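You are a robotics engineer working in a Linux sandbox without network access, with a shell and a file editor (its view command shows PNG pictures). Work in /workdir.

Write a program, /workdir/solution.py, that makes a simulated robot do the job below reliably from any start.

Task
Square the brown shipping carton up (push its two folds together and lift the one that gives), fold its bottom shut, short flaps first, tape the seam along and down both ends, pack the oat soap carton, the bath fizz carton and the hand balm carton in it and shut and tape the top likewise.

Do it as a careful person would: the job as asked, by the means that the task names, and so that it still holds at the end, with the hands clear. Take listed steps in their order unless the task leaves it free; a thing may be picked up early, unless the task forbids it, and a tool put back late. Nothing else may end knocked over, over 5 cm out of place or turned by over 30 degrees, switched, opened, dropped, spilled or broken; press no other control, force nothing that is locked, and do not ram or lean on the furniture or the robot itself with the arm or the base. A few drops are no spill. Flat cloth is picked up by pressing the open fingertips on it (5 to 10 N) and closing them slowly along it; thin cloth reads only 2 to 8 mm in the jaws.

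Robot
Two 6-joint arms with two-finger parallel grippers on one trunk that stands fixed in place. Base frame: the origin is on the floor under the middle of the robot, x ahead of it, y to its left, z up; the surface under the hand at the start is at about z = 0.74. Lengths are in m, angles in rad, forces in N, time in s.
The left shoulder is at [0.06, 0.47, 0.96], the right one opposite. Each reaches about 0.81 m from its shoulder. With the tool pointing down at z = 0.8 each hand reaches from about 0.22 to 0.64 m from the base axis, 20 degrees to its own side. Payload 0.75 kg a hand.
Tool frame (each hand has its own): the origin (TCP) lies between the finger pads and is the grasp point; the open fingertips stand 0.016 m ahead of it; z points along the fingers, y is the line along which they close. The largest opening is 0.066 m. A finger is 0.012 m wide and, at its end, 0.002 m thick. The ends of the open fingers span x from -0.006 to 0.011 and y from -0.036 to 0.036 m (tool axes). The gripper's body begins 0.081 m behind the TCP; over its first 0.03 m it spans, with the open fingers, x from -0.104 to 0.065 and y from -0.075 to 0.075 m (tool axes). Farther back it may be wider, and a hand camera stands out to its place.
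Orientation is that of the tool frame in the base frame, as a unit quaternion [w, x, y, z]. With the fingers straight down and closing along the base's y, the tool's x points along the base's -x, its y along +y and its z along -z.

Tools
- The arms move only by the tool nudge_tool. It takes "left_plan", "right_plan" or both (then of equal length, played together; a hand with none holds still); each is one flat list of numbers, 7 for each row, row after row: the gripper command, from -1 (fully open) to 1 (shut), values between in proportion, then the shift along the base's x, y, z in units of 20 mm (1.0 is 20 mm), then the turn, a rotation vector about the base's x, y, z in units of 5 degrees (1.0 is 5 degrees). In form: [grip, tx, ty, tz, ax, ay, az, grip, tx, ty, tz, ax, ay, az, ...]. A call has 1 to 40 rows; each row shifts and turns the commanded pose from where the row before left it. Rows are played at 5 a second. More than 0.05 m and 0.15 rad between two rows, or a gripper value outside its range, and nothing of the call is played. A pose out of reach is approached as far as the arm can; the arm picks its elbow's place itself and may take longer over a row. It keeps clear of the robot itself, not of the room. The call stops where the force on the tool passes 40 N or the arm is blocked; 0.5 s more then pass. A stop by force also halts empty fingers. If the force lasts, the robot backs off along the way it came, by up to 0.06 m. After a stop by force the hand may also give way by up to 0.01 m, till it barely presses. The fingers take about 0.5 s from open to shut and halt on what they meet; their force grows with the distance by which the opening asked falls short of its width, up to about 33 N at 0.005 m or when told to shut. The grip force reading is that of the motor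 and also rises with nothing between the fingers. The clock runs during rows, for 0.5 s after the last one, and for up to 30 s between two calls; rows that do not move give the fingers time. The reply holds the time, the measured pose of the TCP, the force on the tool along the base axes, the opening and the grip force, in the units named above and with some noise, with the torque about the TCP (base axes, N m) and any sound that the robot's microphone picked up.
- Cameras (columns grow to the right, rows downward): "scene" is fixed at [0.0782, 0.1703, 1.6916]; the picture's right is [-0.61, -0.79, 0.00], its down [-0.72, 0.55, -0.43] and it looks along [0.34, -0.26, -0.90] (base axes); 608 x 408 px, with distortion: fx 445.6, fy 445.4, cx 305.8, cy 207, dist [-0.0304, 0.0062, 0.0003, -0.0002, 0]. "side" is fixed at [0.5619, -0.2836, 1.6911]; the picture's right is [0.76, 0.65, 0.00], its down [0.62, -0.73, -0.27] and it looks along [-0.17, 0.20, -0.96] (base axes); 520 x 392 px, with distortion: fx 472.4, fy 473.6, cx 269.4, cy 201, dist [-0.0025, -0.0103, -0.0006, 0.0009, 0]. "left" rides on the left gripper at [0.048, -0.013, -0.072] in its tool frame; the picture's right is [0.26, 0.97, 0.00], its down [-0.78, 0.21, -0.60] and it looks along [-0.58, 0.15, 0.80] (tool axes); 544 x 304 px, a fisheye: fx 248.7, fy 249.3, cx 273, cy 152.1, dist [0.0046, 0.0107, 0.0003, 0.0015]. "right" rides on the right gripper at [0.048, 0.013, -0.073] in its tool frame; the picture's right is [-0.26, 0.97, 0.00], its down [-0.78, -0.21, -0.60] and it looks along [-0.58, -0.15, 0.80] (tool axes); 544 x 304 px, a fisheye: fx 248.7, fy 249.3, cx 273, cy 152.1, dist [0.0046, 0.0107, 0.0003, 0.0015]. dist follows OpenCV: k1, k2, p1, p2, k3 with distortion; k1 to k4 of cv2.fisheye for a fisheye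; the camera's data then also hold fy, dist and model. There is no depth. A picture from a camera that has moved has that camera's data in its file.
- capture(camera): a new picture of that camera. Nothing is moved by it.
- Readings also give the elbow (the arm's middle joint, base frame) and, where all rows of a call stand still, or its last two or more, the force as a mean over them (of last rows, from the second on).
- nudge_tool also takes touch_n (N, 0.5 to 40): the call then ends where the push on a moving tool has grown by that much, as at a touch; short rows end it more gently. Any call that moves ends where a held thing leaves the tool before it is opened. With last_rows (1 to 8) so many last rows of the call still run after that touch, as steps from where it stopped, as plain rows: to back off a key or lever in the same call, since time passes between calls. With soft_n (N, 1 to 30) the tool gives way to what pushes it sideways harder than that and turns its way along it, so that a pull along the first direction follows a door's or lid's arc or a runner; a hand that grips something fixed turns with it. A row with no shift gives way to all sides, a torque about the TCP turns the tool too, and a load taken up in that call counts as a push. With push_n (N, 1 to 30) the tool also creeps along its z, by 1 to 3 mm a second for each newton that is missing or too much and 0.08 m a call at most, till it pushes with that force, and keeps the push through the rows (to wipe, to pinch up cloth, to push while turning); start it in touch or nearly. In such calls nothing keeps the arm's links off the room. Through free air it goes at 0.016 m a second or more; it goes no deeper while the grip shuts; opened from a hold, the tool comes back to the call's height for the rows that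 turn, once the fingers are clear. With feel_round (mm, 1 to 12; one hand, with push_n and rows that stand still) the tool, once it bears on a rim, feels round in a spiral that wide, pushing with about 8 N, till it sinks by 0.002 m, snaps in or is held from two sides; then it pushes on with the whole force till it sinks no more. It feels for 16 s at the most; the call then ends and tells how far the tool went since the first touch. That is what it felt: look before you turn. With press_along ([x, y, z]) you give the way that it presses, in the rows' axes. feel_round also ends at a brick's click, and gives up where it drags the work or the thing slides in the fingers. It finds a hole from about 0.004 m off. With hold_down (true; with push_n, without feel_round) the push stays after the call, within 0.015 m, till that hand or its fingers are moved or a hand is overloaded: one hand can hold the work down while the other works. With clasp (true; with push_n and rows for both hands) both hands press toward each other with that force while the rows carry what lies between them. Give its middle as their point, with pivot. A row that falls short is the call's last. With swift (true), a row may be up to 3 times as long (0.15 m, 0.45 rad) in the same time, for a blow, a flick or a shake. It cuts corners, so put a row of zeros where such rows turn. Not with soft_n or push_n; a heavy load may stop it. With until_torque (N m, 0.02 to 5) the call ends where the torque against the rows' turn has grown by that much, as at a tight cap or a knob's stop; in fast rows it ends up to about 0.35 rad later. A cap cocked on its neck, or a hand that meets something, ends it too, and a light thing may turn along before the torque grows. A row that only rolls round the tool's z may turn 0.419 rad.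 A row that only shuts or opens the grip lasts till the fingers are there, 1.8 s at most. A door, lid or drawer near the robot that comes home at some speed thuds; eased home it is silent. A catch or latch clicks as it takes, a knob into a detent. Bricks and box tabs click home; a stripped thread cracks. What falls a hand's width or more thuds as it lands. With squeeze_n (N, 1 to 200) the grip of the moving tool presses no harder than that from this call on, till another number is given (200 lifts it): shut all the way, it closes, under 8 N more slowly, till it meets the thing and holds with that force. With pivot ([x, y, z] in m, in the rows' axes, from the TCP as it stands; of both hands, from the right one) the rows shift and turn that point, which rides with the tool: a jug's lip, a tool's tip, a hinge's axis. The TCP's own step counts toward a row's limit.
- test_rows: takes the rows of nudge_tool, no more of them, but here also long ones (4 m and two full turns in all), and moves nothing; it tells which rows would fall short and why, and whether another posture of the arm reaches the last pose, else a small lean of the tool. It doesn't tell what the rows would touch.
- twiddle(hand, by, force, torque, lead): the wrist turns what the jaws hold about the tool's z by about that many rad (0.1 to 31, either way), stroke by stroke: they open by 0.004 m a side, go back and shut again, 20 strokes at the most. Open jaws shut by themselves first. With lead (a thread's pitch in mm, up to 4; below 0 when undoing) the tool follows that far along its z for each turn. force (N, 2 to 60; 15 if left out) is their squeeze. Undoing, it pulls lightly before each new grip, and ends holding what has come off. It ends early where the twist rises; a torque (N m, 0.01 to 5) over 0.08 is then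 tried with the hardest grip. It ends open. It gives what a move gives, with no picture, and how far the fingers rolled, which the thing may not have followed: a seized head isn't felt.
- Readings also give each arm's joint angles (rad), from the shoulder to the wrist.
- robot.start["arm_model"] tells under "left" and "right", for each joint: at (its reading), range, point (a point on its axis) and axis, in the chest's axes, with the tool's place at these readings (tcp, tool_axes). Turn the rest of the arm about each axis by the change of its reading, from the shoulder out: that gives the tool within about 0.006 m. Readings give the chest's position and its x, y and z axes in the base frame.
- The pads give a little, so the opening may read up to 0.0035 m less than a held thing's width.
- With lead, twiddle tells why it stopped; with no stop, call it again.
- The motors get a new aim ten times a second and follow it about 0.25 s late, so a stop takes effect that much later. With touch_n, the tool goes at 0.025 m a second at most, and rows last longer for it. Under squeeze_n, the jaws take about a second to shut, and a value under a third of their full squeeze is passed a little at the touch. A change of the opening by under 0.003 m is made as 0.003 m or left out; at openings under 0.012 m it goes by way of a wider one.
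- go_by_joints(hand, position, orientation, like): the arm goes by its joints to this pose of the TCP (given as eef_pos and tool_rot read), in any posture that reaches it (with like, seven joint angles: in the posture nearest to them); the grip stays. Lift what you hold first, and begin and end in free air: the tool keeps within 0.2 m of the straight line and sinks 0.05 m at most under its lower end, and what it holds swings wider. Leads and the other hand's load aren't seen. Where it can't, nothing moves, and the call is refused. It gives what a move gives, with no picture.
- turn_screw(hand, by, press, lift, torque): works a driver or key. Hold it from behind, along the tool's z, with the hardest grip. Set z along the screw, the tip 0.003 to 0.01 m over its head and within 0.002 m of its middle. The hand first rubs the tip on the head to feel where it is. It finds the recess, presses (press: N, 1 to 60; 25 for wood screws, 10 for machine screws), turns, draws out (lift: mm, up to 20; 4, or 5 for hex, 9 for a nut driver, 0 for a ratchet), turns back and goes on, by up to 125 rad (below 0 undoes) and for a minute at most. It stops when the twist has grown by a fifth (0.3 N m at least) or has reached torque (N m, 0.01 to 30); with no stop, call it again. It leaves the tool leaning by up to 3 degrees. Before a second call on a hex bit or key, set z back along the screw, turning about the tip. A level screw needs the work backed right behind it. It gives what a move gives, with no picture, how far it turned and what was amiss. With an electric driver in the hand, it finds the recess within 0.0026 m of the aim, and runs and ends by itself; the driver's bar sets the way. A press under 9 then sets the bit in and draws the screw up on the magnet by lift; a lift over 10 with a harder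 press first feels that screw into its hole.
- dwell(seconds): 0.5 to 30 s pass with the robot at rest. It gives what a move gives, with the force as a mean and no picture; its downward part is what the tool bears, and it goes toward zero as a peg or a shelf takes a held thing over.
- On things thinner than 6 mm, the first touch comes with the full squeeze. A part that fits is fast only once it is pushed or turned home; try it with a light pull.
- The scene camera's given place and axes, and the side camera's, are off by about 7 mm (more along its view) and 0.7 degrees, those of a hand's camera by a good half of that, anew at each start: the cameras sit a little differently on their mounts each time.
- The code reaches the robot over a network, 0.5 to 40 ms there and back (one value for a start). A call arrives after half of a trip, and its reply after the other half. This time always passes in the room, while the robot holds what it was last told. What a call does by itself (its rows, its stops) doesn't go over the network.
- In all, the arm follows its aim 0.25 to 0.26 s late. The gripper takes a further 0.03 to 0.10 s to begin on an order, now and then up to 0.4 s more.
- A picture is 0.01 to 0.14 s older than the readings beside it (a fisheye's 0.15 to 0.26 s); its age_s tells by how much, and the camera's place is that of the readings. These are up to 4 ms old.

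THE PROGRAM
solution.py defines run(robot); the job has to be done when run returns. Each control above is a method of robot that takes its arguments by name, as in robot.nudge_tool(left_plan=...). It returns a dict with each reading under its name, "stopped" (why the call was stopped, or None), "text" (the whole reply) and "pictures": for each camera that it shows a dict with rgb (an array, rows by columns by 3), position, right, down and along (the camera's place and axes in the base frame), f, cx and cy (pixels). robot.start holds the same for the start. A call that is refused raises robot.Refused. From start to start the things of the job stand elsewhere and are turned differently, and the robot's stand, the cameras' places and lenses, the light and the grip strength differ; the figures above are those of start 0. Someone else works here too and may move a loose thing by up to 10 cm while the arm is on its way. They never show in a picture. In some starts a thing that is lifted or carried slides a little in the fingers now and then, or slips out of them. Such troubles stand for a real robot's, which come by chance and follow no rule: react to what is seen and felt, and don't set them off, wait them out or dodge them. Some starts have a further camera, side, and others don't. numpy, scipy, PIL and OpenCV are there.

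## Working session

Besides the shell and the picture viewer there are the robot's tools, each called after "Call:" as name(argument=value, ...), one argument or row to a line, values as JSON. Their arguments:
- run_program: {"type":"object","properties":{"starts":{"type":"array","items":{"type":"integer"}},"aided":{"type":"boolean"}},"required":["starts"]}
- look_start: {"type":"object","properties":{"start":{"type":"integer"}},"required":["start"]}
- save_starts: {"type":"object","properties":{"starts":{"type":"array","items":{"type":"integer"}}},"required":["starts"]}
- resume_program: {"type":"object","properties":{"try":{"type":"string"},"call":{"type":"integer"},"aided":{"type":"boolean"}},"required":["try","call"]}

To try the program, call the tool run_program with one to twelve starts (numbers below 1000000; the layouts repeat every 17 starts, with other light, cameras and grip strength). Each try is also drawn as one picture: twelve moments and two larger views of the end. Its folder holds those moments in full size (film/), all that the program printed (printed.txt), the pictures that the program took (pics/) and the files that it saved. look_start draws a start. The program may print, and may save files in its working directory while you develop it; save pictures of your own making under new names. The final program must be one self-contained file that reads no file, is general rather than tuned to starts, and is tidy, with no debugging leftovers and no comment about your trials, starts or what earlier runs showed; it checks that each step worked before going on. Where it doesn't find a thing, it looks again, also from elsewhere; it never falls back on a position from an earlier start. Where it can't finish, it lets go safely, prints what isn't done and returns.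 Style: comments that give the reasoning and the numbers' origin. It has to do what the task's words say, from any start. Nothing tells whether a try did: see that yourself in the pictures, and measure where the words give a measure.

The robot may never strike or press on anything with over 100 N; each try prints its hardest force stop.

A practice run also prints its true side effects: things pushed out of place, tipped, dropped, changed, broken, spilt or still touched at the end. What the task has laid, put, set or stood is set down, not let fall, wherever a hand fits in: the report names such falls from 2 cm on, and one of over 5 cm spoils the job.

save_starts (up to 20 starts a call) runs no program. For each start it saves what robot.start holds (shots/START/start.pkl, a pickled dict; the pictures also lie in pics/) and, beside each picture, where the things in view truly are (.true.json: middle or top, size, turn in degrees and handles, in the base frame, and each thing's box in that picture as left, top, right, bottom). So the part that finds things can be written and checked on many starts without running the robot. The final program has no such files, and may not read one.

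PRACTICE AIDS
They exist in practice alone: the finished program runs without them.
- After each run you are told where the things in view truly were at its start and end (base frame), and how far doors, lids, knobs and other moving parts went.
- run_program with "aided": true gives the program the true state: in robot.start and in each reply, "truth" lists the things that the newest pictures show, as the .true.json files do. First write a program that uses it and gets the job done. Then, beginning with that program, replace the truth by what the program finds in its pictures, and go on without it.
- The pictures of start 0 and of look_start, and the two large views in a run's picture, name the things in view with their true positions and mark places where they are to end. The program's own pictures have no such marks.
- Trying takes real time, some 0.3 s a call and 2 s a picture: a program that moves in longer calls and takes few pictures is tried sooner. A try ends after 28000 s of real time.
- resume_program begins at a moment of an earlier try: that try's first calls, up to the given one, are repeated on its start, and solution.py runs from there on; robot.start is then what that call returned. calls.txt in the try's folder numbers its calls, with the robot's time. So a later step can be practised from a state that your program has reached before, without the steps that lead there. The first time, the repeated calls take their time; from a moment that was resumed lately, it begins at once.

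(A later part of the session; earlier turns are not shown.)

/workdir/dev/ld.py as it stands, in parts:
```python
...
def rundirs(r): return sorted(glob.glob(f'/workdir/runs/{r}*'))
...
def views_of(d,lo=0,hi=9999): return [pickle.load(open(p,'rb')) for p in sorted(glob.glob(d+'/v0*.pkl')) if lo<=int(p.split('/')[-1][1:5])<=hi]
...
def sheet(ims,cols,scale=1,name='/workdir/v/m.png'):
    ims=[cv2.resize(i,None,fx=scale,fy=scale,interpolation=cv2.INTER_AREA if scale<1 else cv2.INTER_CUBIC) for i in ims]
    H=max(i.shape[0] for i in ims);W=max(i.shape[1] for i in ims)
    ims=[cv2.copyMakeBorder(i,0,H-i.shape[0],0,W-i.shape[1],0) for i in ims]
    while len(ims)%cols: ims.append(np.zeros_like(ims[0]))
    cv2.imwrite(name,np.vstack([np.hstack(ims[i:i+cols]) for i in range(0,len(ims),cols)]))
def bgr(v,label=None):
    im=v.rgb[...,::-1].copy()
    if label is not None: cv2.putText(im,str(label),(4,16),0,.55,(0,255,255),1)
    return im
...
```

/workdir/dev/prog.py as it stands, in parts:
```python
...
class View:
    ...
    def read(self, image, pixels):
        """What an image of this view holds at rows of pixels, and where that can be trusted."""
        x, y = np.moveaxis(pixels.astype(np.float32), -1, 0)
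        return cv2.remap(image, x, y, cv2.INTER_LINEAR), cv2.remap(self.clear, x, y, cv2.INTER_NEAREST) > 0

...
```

```bash
cd /workdir && W=170 ./st 064_start0 225 322 | grep -v "fetch_gun:\|return_gun"; grep -o "^#[0-9]* ca.* y-*[0-9]* t[0-9]* b" runs/064_start0/log.txt | sed 's/ca.*t\([0-9]*\)   C/C/' | awk '{n=substr($1,2)+0} n>=235&&n<=321' | tr '\n' ';'
```

```text
   find bottom up n2 (0.06,) found 0.70 at [347 -135] -31.8 off [-3 -2] -0.4 truth [3 5] 0.2 h3.2 skew 1.8 flaps [90 90 92 91] 0.3s
DID fold
   there tape [-1.2 -0.5 -0.1] 0.1
   grip [49.6 3.7 1.3 -1.2]
DID fetch_gun
   grip [50.1 3.6 1.3 -1.1]
#251 nu run_tape:1805 t360 r[0.507 -0.213 1.045] e[0 2 -2][0 0 -0] F[4 1 -3] w22 
#252 nu run_tape:1806 t361 r[0.506 -0.216 1.045] e[-2 -2 -2][-0 0 0] F[2 1 -5] w22 
#253 nu run_tape:1806 t362 r[0.506 -0.215 1.044] e[-1 -1 -2][-0 0 0] F[2 -0 -4] w22 
#254 nu lead:1792 t365 r[0.484 -0.200 1.049] e[-9 4 -1][0 1 1] F[6 -2 -6] w22  heard: rip
#255 nu lead:1792 t368 r[0.484 -0.197 1.100] e[-7 10 5][1 0 1] F[4 -2 -5] w22  heard: rip
#256 nu lead:1794 t369 r[0.485 -0.198 1.096] e[-6 11 2][1 0 0] F[7 -1 -3] w22 
#257 nu lead:1792 t370 r[0.484 -0.198 1.118] e[-7 11 4][1 0 -0] F[-1 -0 -6] w22 
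#258 nu lead:1794 t372 r[0.485 -0.199 1.113] e[-5 10 -1][1 0 -0] F[3 2 -3] w22 
#259 nu lead:1792 t373 r[0.477 -0.198 1.112] e[7 -3 -3][0 -1 0] F[5 0 -1] w22 
#260 nu lead:1794 t374 r[0.474 -0.197 1.112] e[6 -3 -3][-0 -2 0] F[6 0 0] w22  heard: rip
#261 nu lead:1794 t376 r[0.460 -0.184 1.115] e[-11 14 0][1 -1 -0] F[3 1 1] w22 
#262 nu lead:1792 t377 r[0.461 -0.184 1.114] e[-8 13 2][1 -1 -0] F[2 1 13] w22 
#263 nu bear:471 t378 r[0.459 -0.183 1.113] e[-15 12 1][0 0 -0] F[-1 -1 2] w22  heard: rip
#264 nu lead:1792 t382 r[0.410 -0.154 1.113] e[-17 11 1][0 0 -0] F[3 1 5] w22  heard: rip, rip
#265 nu bear:471 t383 r[0.409 -0.154 1.113] e[-17 11 1][0 0 -0] F[3 1 6] w22 
#266 nu lead:1792 t385 l[0.315 -0.112 0.958] e[2 2 -1][1 0 -0] F[1 -1 -2] w66 
#267 nu lead:1792 t388 l[0.404 -0.025 0.978] e[2 3 1][0 -0 0] F[-4 3 -0] w66 
#268 nu lead:1792 t392 r[0.348 -0.117 1.112] e[-20 12 1][1 1 -0] F[2 1 5] w22  heard: rip, rip
#269 nu lead:1792 t396 r[0.281 -0.080 1.108] e[-23 8 -4][-0 1 1] F[1 0 -2] w22  heard: rip, rip
#270 nu lead:1792 t403 r[0.163 -0.008 1.066] e[-25 6 -16][1 2 -2] F[0 -3 -5] w22 
#271 nu lead:1792 t405 r[0.148 0.002 1.054] e[-25 8 -16][2 2 -1] F[2 -3 -4] w22 
PRINT While taping: the right hand does not bear on what it should
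#272 nu lead:1792 t410 l[0.370 -0.096 0.926] e[-1 -1 7][-0 -0 -0] F[-1 4 22] w66 
#273 nu bear:471 t411 l[0.370 -0.094 0.926] e[-2 1 7][0 -1 -1] F[1 -0 15] w66 
#274 nu lead:1792 t413 r[0.132 0.011 1.053] e[-28 10 -18][2 3 -1] F[1 -3 -4] w22 
PRINT While taping: something holds the right hand back
#275 nu lead:1792 t414 r[0.121 0.020 1.062] e[-17 8 -0][1 0 0] F[1 -4 -5] w22 
#276 nu lead:1794 t416 r[0.139 0.012 1.055] e[1 -3 -5][0 0 -0] F[-1 4 -4] w22 
#277 nu lead:1792 t418 r[0.141 0.009 1.040] e[2 -3 -1][1 0 -0] F[-0 -1 -3] w22 
#278 nu lead:1792 t420 r[0.151 0.006 1.006] e[10 -9 1][-0 -0 -1] F[-2 2 -2] w22  heard: rip
#279 nu lead:1792 t422 r[0.159 0.001 1.007] e[11 -9 -3][-0 -1 -1] F[-4 6 -5] w22 
#280 nu lead:1792 t423 r[0.165 -0.003 1.013] e[11 -10 -3][-1 -1 -1] F[-3 6 -4] w22 
#281 nu lead:1792 t424 r[0.173 -0.006 1.019] e[12 -9 -3][-1 -1 -2] F[-3 5 -5] w22 
#282 nu lead:1792 t426 r[0.178 -0.011 1.024] e[11 -9 -3][-0 -1 -1] F[-4 7 -4] w22  heard: snap
#283 nu lead:1792 t430 r[0.174 -0.010 1.149] e[5 -4 -1][-0 -1 -0] F[0 1 -5] w22 
#284 nu lead:1792 t433 l[0.368 -0.093 0.967] e[-4 1 -2][1 0 -1] F[0 -0 -2] w66 
DID run_tape
   find bottom up n2 (0.06,) found 0.70 at [357 -139] -31.7 off [10 2] 0.1 truth [3 5] 0.3 h0.7 skew 1.4 flaps [90 90 92 91] 0.5s
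PRINT Trouble while closing its bottom: the tape does not cover the seam and both ends
#322 ca peek:47 t479   C[0.311, -0.206, 0.866] y-32 t90 bB90 bT-0 bW92 fB90 fT1 lB91 lT0 lW88 rB92 rT-0 rW88 bath[0.377, 0.212, 0.768] y67 t0 hand[0.301, 0.239, 0.765] y6
STEP closing its bottom recover wall 438s
#235 C[0.301, -0.201, 0.866] y-32 t90 b;#245 C[0.301, -0.201, 0.866] y-32 t90 b;#250 C[0.301, -0.201, 0.866] y-32 t90 b;#299 C[0.311, -0.206, 0.866] y-32 t90 b;#302 C[0.311, -0.206, 0.866] y-32 t90 b;#305 C[0.311, -0.206, 0.866] y-32 t90 b;#308 C[0.311, -0.206, 0.866] y-32 t90 b;#311 C[0.311, -0.206, 0.866] y-32 t90 b;#314 C[0.311, -0.206, 0.866] y-32 t90 b;#317 C[0.311, -0.206, 0.866] y-32 t90 b;#321 C[0.311, -0.206, 0.866] y-32 t90 b;
```

```bash
cd /workdir && grep -h "STEP\|MARK" runs/064_start0/log.txt | cut -c1-60 | tr '\n' ';' | sed 's/STEP //g; s/MARK [0-9]* call//g'; echo; W=130 ./st 064_start0 840 897 | grep -v "fetch_gun:\|return_gun\|run_tape:" | awk '!/lead:1792.* r.*w22 $/ || NR<24'; W=200 ./st 064_start0 975 987 | tail -6
```

```text
finding the things take_stock wall 0s; 68;squaring the carton up square wall 61s; 116;standing it on its top roll wall 136s; 144;closing its bottom close wall 166s; 191; 225; 245; 284; 322;closing its bottom recover wall 438s; 336;closing its bottom close wall 453s; 388; 408; 445; 477;turning it over roll wall 692s; 525;packing the oat soap carton pack wall 761s; 567;packing the oat soap carton pack wall 804s; 609;packing the oat soap carton pack wall 845s; 613;packing the bath fizz carton pack wall 848s; 637;packing the bath fizz carton pack wall 873s; 677;packing the bath fizz carton pack wall 915s; 681;packing the hand balm carton pack wall 918s; 704;packing the hand balm carton pack wall 941s; 745;packing the hand balm carton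 pack wall 982s; 749;closing its top close wall 984s; 796; 830; 847; 897;closing its top recover wall 1294s; 930;closing its top close wall 1340s; 987;closing its top recover wall 1446s; 1003;closing its top close wall 1469s; 1033; 1054; 1109;
   there tape [-0.6 0.5 0.2] 0.3
   grip [48.7 4.0 1.4 0.6]
DID fetch_gun
   grip [48.9 3.5 1.1 0.4]
#853 nu lead:1792 t1253 r[0.503 -0.229 0.973] e[-10 6 -4][0 1 1] F[5 -2 -6] w22  heard: rip
#854 nu lead:1792 t1256 r[0.504 -0.226 1.023] e[-8 11 1][1 1 0] F[3 -2 -6] w22  heard: snap, rip, rip
#855 nu lead:1792 t1257 r[0.506 -0.227 1.042] e[-6 11 1][1 1 -0] F[0 1 -6] w22  heard: rip
#856 nu lead:1792 t1259 r[0.494 -0.218 1.041] e[-3 6 -1][0 1 -0] F[4 1 -3] w22 
#857 nu lead:1794 t1260 r[0.498 -0.225 1.043] e[1 0 2][1 0 -0] F[-3 -0 -6] w22 
#858 nu lead:1792 t1262 r[0.498 -0.230 1.033] e[4 -14 -7][-2 -0 1] F[1 -2 1] w22 
#859 nu bear:471 t1263 r[0.500 -0.233 1.023] e[7 -19 -17][-2 -0 1] F[2 -3 -3] w22 
PRINT While taping: the right hand does not bear on what it should
#860 nu lead:1792 t1266 r[0.472 -0.211 1.021] e[30 -46 -21][-6 -3 3] F[11 -4 -4] w23 
PRINT While taping: the right hand does not bear on what it should
#861 nu lead:1792 t1269 l[0.350 -0.115 0.882] e[1 3 -4][1 0 -0] F[0 1 -1] w66 
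#862 nu lead:1792 t1272 l[0.454 -0.045 0.906] e[4 2 1][0 -0 0] F[-5 4 0] w66 
#863 nu lead:1792 t1275 r[0.411 -0.154 1.020] e[16 -29 -21][-4 -1 2] F[8 -2 -2] w22  heard: rip
PRINT While taping: the right hand does not bear on what it should
#864 nu lead:1792 t1279 r[0.371 -0.116 1.020] e[46 -53 -21][-8 -5 5] F[10 -6 -6] w27 
#865 nu lead:1792 t1287 r[0.237 0.002 0.996] e[0 -2 -9][0 1 0] F[1 -2 1] w22  heard: snap
#866 nu lead:1792 t1289 r[0.222 0.014 0.982] e[-1 -1 -10][0 1 0] F[0 -4 2] w22 
#867 nu bear:471 t1290 r[0.219 0.015 0.980] e[-2 -0 -10][-0 0 1] F[1 -1 3] w22 
#868 nu lead:1792 t1294 l[0.408 -0.110 0.851] e[-1 -1 4][0 2 1] F[-1 -1 22] w66 
#869 nu bear:471 t1296 l[0.408 -0.108 0.851] e[-2 1 4][1 2 1] F[-2 3 18] w66 
#871 nu lead:1794 t1298 r[0.209 0.026 0.977] e[-3 -2 -15][-0 1 -0] F[2 -5 0] w22 
#873 nu lead:1794 t1301 r[0.195 0.038 0.980] e[0 1 -8][-0 -0 1] F[-2 5 -3] w22 
#875 nu lead:1794 t1304 r[0.204 0.035 0.952] e[7 -3 -14][-0 -0 0] F[-1 0 0] w22 
#876 nu lead:1794 t1305 r[0.203 0.034 0.957] e[5 -3 -11][1 0 -1] F[-0 2 -5] w22 
#878 nu lead:1794 t1309 r[0.227 0.022 0.925] e[29 -26 2][-4 -1 -1] F[-1 -1 2] w22 
#896 nu lead:1792 t1340 l[0.408 -0.109 0.895] e[-2 -0 -2][1 0 -0] F[-1 -0 -1] w66 
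PRINT Trouble while closing its top: the tape was not heard to be cut
#897 ca peek:47 t1340   C[0.353, 0.001, 0.792] y-38 t90 bB90 bT90 bW92 fB90 fT90 lB90 lT90 lW88 rT90 rW88 bath[0.34, -0.067, 0.766
STEP closing its top recover wall 1294s
#984 nu tuck:1617 t1486 l[0.303 -0.048 0.833] e[-6 -1 1][0 0 -0] F[-3 7 6] w66 | r[0.463 -0.170 0.836] e[8 -9 5][-0 -1 -1] F[2 1 2] w66 
#985 nu tuck:1619 t1487 l[0.305 -0.051 0.832] e[-3 -4 1][-0 0 -0] F[-4 6 7] w66 | r[0.457 -0.164 0.832] e[2 -3 1][0 0 -1] F[-2 -3 3] w66 
#986 nu tuck:1617 t1489 l[0.311 -0.057 0.832] e[-0 -0 -0][0 0 0] F[-1 3 4] w56 | r[0.455 -0.160 0.833] e[-0 -0 -0][0 0 0] F[-1 -2 6] w55 stopped in row 8 (right hand): the force on the tool passed its
PRINT Trouble while closing its top: stopped in row 8 (right hand): the force on the tool passed its limit at 41 N (the readings are from after the stop);
#987 ca peek:47 t1489   C[0.426, -0.049, 0.792] y-37 t90 bB90 bT91 bW92 fB90 fT91 lB90 lT98 lW88 rT106 rW88 bath[0.413, -0.117, 0.766] y-126 t7 cart[0.718, -0.1, 0.873] y-80 t0 hand[0.379, -0.105, 0.7
STEP closing its top recover wall 1446s
```

```bash
cd /workdir && ./vv 825 910 4 .7 064_start0
```

```text
(no output)
```

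View /workdir/v/m.png

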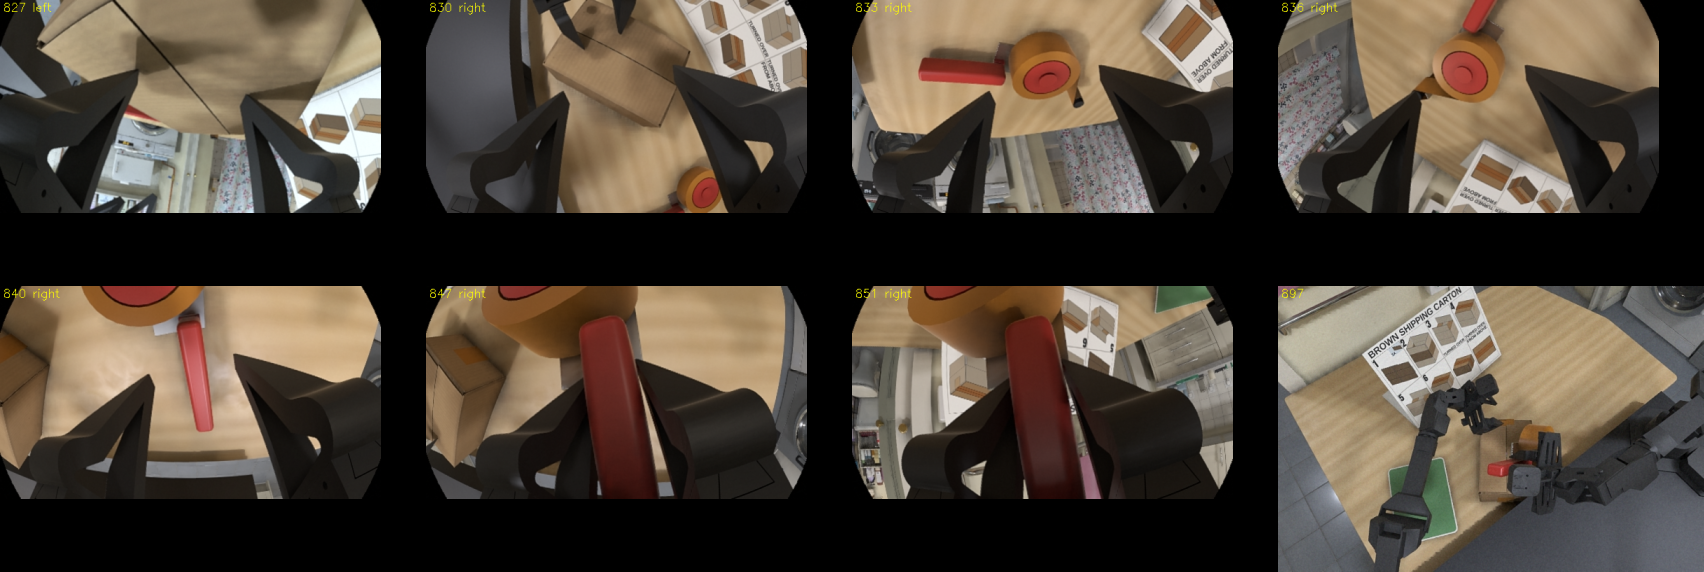

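```bash
cd /workdir && cat > /tmp/a.py <<'EOF'
exec(open('/workdir/dev/ld.py').read())
d=rundirs('064_start0')[0]
V=views_of(d,306,321)+views_of(d,468,477)
sheet([bgr(v,v.n) for v in V][-8:],3,1.1)
EOF
python /tmp/a.py
```

```text
(no output)
```

View /workdir/v/m.png

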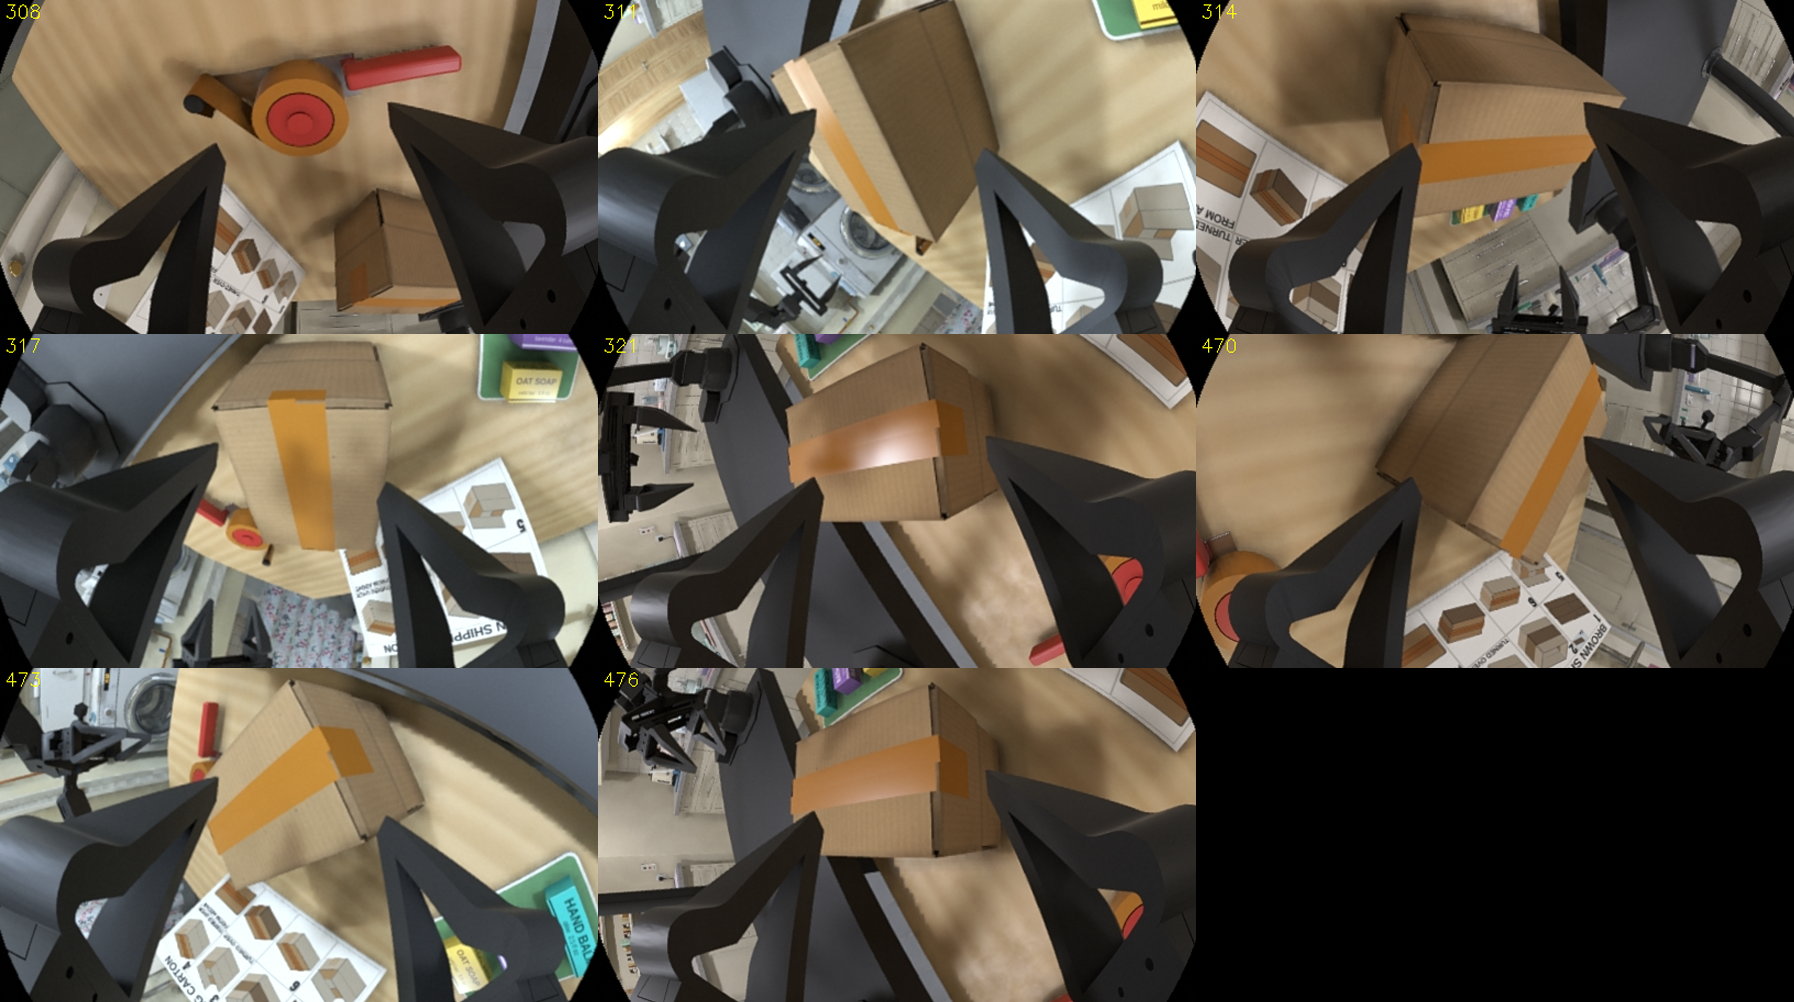

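```bash
cd /workdir && for s in 0 2 13; do awk '/nu shift:1355/{l=$0} /   find/&&l!=""{split(l,a," "); sub(/.* t[0-9]+ /,"",l); gsub(/[lr]\[[^]]*\] /,"",l); gsub(/ w[0-9]+ /,"",l); match($0,/off \[[^]]*\] [-0-9.]+/); o=substr($0,RSTART,RLENGTH); match($0,/\] [-0-9.]+ off/); print a[1],$2,l,"yaw",substr($0,RSTART+2,RLENGTH-6),o; l=""}' runs/064_start$s/log.txt; echo; done | cut -c1-150
```

```text
#75 flat e[5 -0 1][0 -0 -0] F[0 2 4] yaw -85.2 off [-7 2] 0.2
#155 bottom e[-4 -1 2][-0 -0 -0] F[-2 3 3]| e[6 -6 3][-0 -1 -1] F[-1 -2 -0] yaw -33.7 off [-1 -2] 1.9
#348 bottom e[-4 0 -2][0 -0 -0] F[0 -2 -1]| e[-1 -2 -6][-0 1 -0] F[2 2 -1] yaw -34.0 off [1 -3] 0.7
#488 bottom e[-0 1 0][0 -0 -0] F[0 1 1]| e[0 -3 -6][-0 1 -0] F[2 0 -2] yaw -82.4 off [2 -0] 1.0
#541 upright e[2 3 1][0 -0 0] F[-0 0 0]| e[0 -0 -1][-0 0 0] F[1 -0 -0] yaw -81.8 off [-2 2] -0.7
#761 upright e[-1 3 -2][0 0 0] F[-0 0 1]| e[1 -2 2][0 -0 0] F[-3 -2 1] yaw -40.8 off [1 3] -1.7
#942 upright e[-3 1 -1][0 0 -0] F[0 -1 -1]| e[1 -1 -1][0 0 0] F[-3 -2 -0] yaw -40.9 off [-1 -2] 0.3
#962 upright e[-1 3 0][0 0 0] F[-0 1 1]| e[1 -2 -1][-0 0 -0] F[-2 -0 -0] yaw -37.8 off [0 -1] -0.8

#81 flat e[2 0 1][-0 -0 0] F[1 0 0]| e[-2 -0 -1][0 1 0] F[-5 1 6] yaw -76.3 off [0 -2] -0.6
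#166 bottom e[-7 -2 -2][0 0 -1] F[-2 2 2]| e[10 -8 1][-0 -0 -2] F[2 -2 -0] yaw -30.1 off [6 -1] 2.0
#187 bottom e[-11 -4 -4][0 -0 -1] F[-3 2 2]| e[5 -9 -6][-0 1 -2] F[6 0 -2] yaw -28.8 off [3 -8] 3.1
#211 bottom e[-16 -5 -4][0 -0 -2] F[-4 -2 3]| e[2 -4 -5][-0 1 -1] F[2 -2 -3] yaw -28.9 off [-1 -8] 3.2
#235 bottom e[-16 -4 -3][0 -0 -2] F[-3 -2 3]| e[3 -5 -4][-1 1 -1] F[4 -1 -3] yaw -30.8 off [-1 -5] 2.4
#258 bottom e[-14 -5 -1][0 -1 -2] F[-3 -2 2]| e[3 -5 -4][-0 1 -2] F[6 0 -1] yaw -30.8 off [-0 -10] 2.6
#298 bottom e[-13 -3 -4][0 -0 -2] F[-2 -2 0]| e[7 -5 0][-0 0 -1] F[-2 -3 -1] yaw -28.4 off [2 -5] 3.8
#325 bottom e[-16 -4 -3][0 0 -1] F[-3 -2 4]| e[-0 -3 -5][-0 1 -1] F[3 -1 -1] yaw -29.9 off [-1 -3] 2.7
#351 bottom e[-15 -2 -3][0 -1 -3] F[-3 0 2]| e[3 -3 -4][-0 1 -1] F[6 1 0] yaw -30.6 off [1 -5] 1.7
#373 bottom e[-15 -3 -3][0 -1 -2] F[-2 -2 2]| e[2 -6 -5][-1 1 -1] F[3 -2 -1] yaw -30.9 off [0 -8] 2.9
#395 bottom e[-13 -3 -1][0 -0 -2] F[-2 -0 3]| e[4 -7 -4][-1 0 -1] F[5 1 -2] yaw -31.3 off [0 -7] 2.4
#569 bottom e[0 2 -2][1 -0 -0] F[-2 4 -0]| e[-1 -2 -4][-0 1 0] F[2 0 -1] yaw -92.0 off [-1 1] 0.2

#76 flat e[3 -0 -1][0 -0 -0] F[1 2 -0] yaw -104.5 off [-6 2] 0.6
#126 lying e[2 4 -6][0 0 0] F[4 -4 -1]| e[0 1 0][0 0 0] F[-1 -1 2] yaw -103.2 off [-12 2] -1.5
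#146 lying e[4 4 -1][0 0 0] F[-2 2 1]| e[-1 1 -1][-0 0 0] F[0 -0 -0] yaw -101.7 off [0 1] 0.0
```

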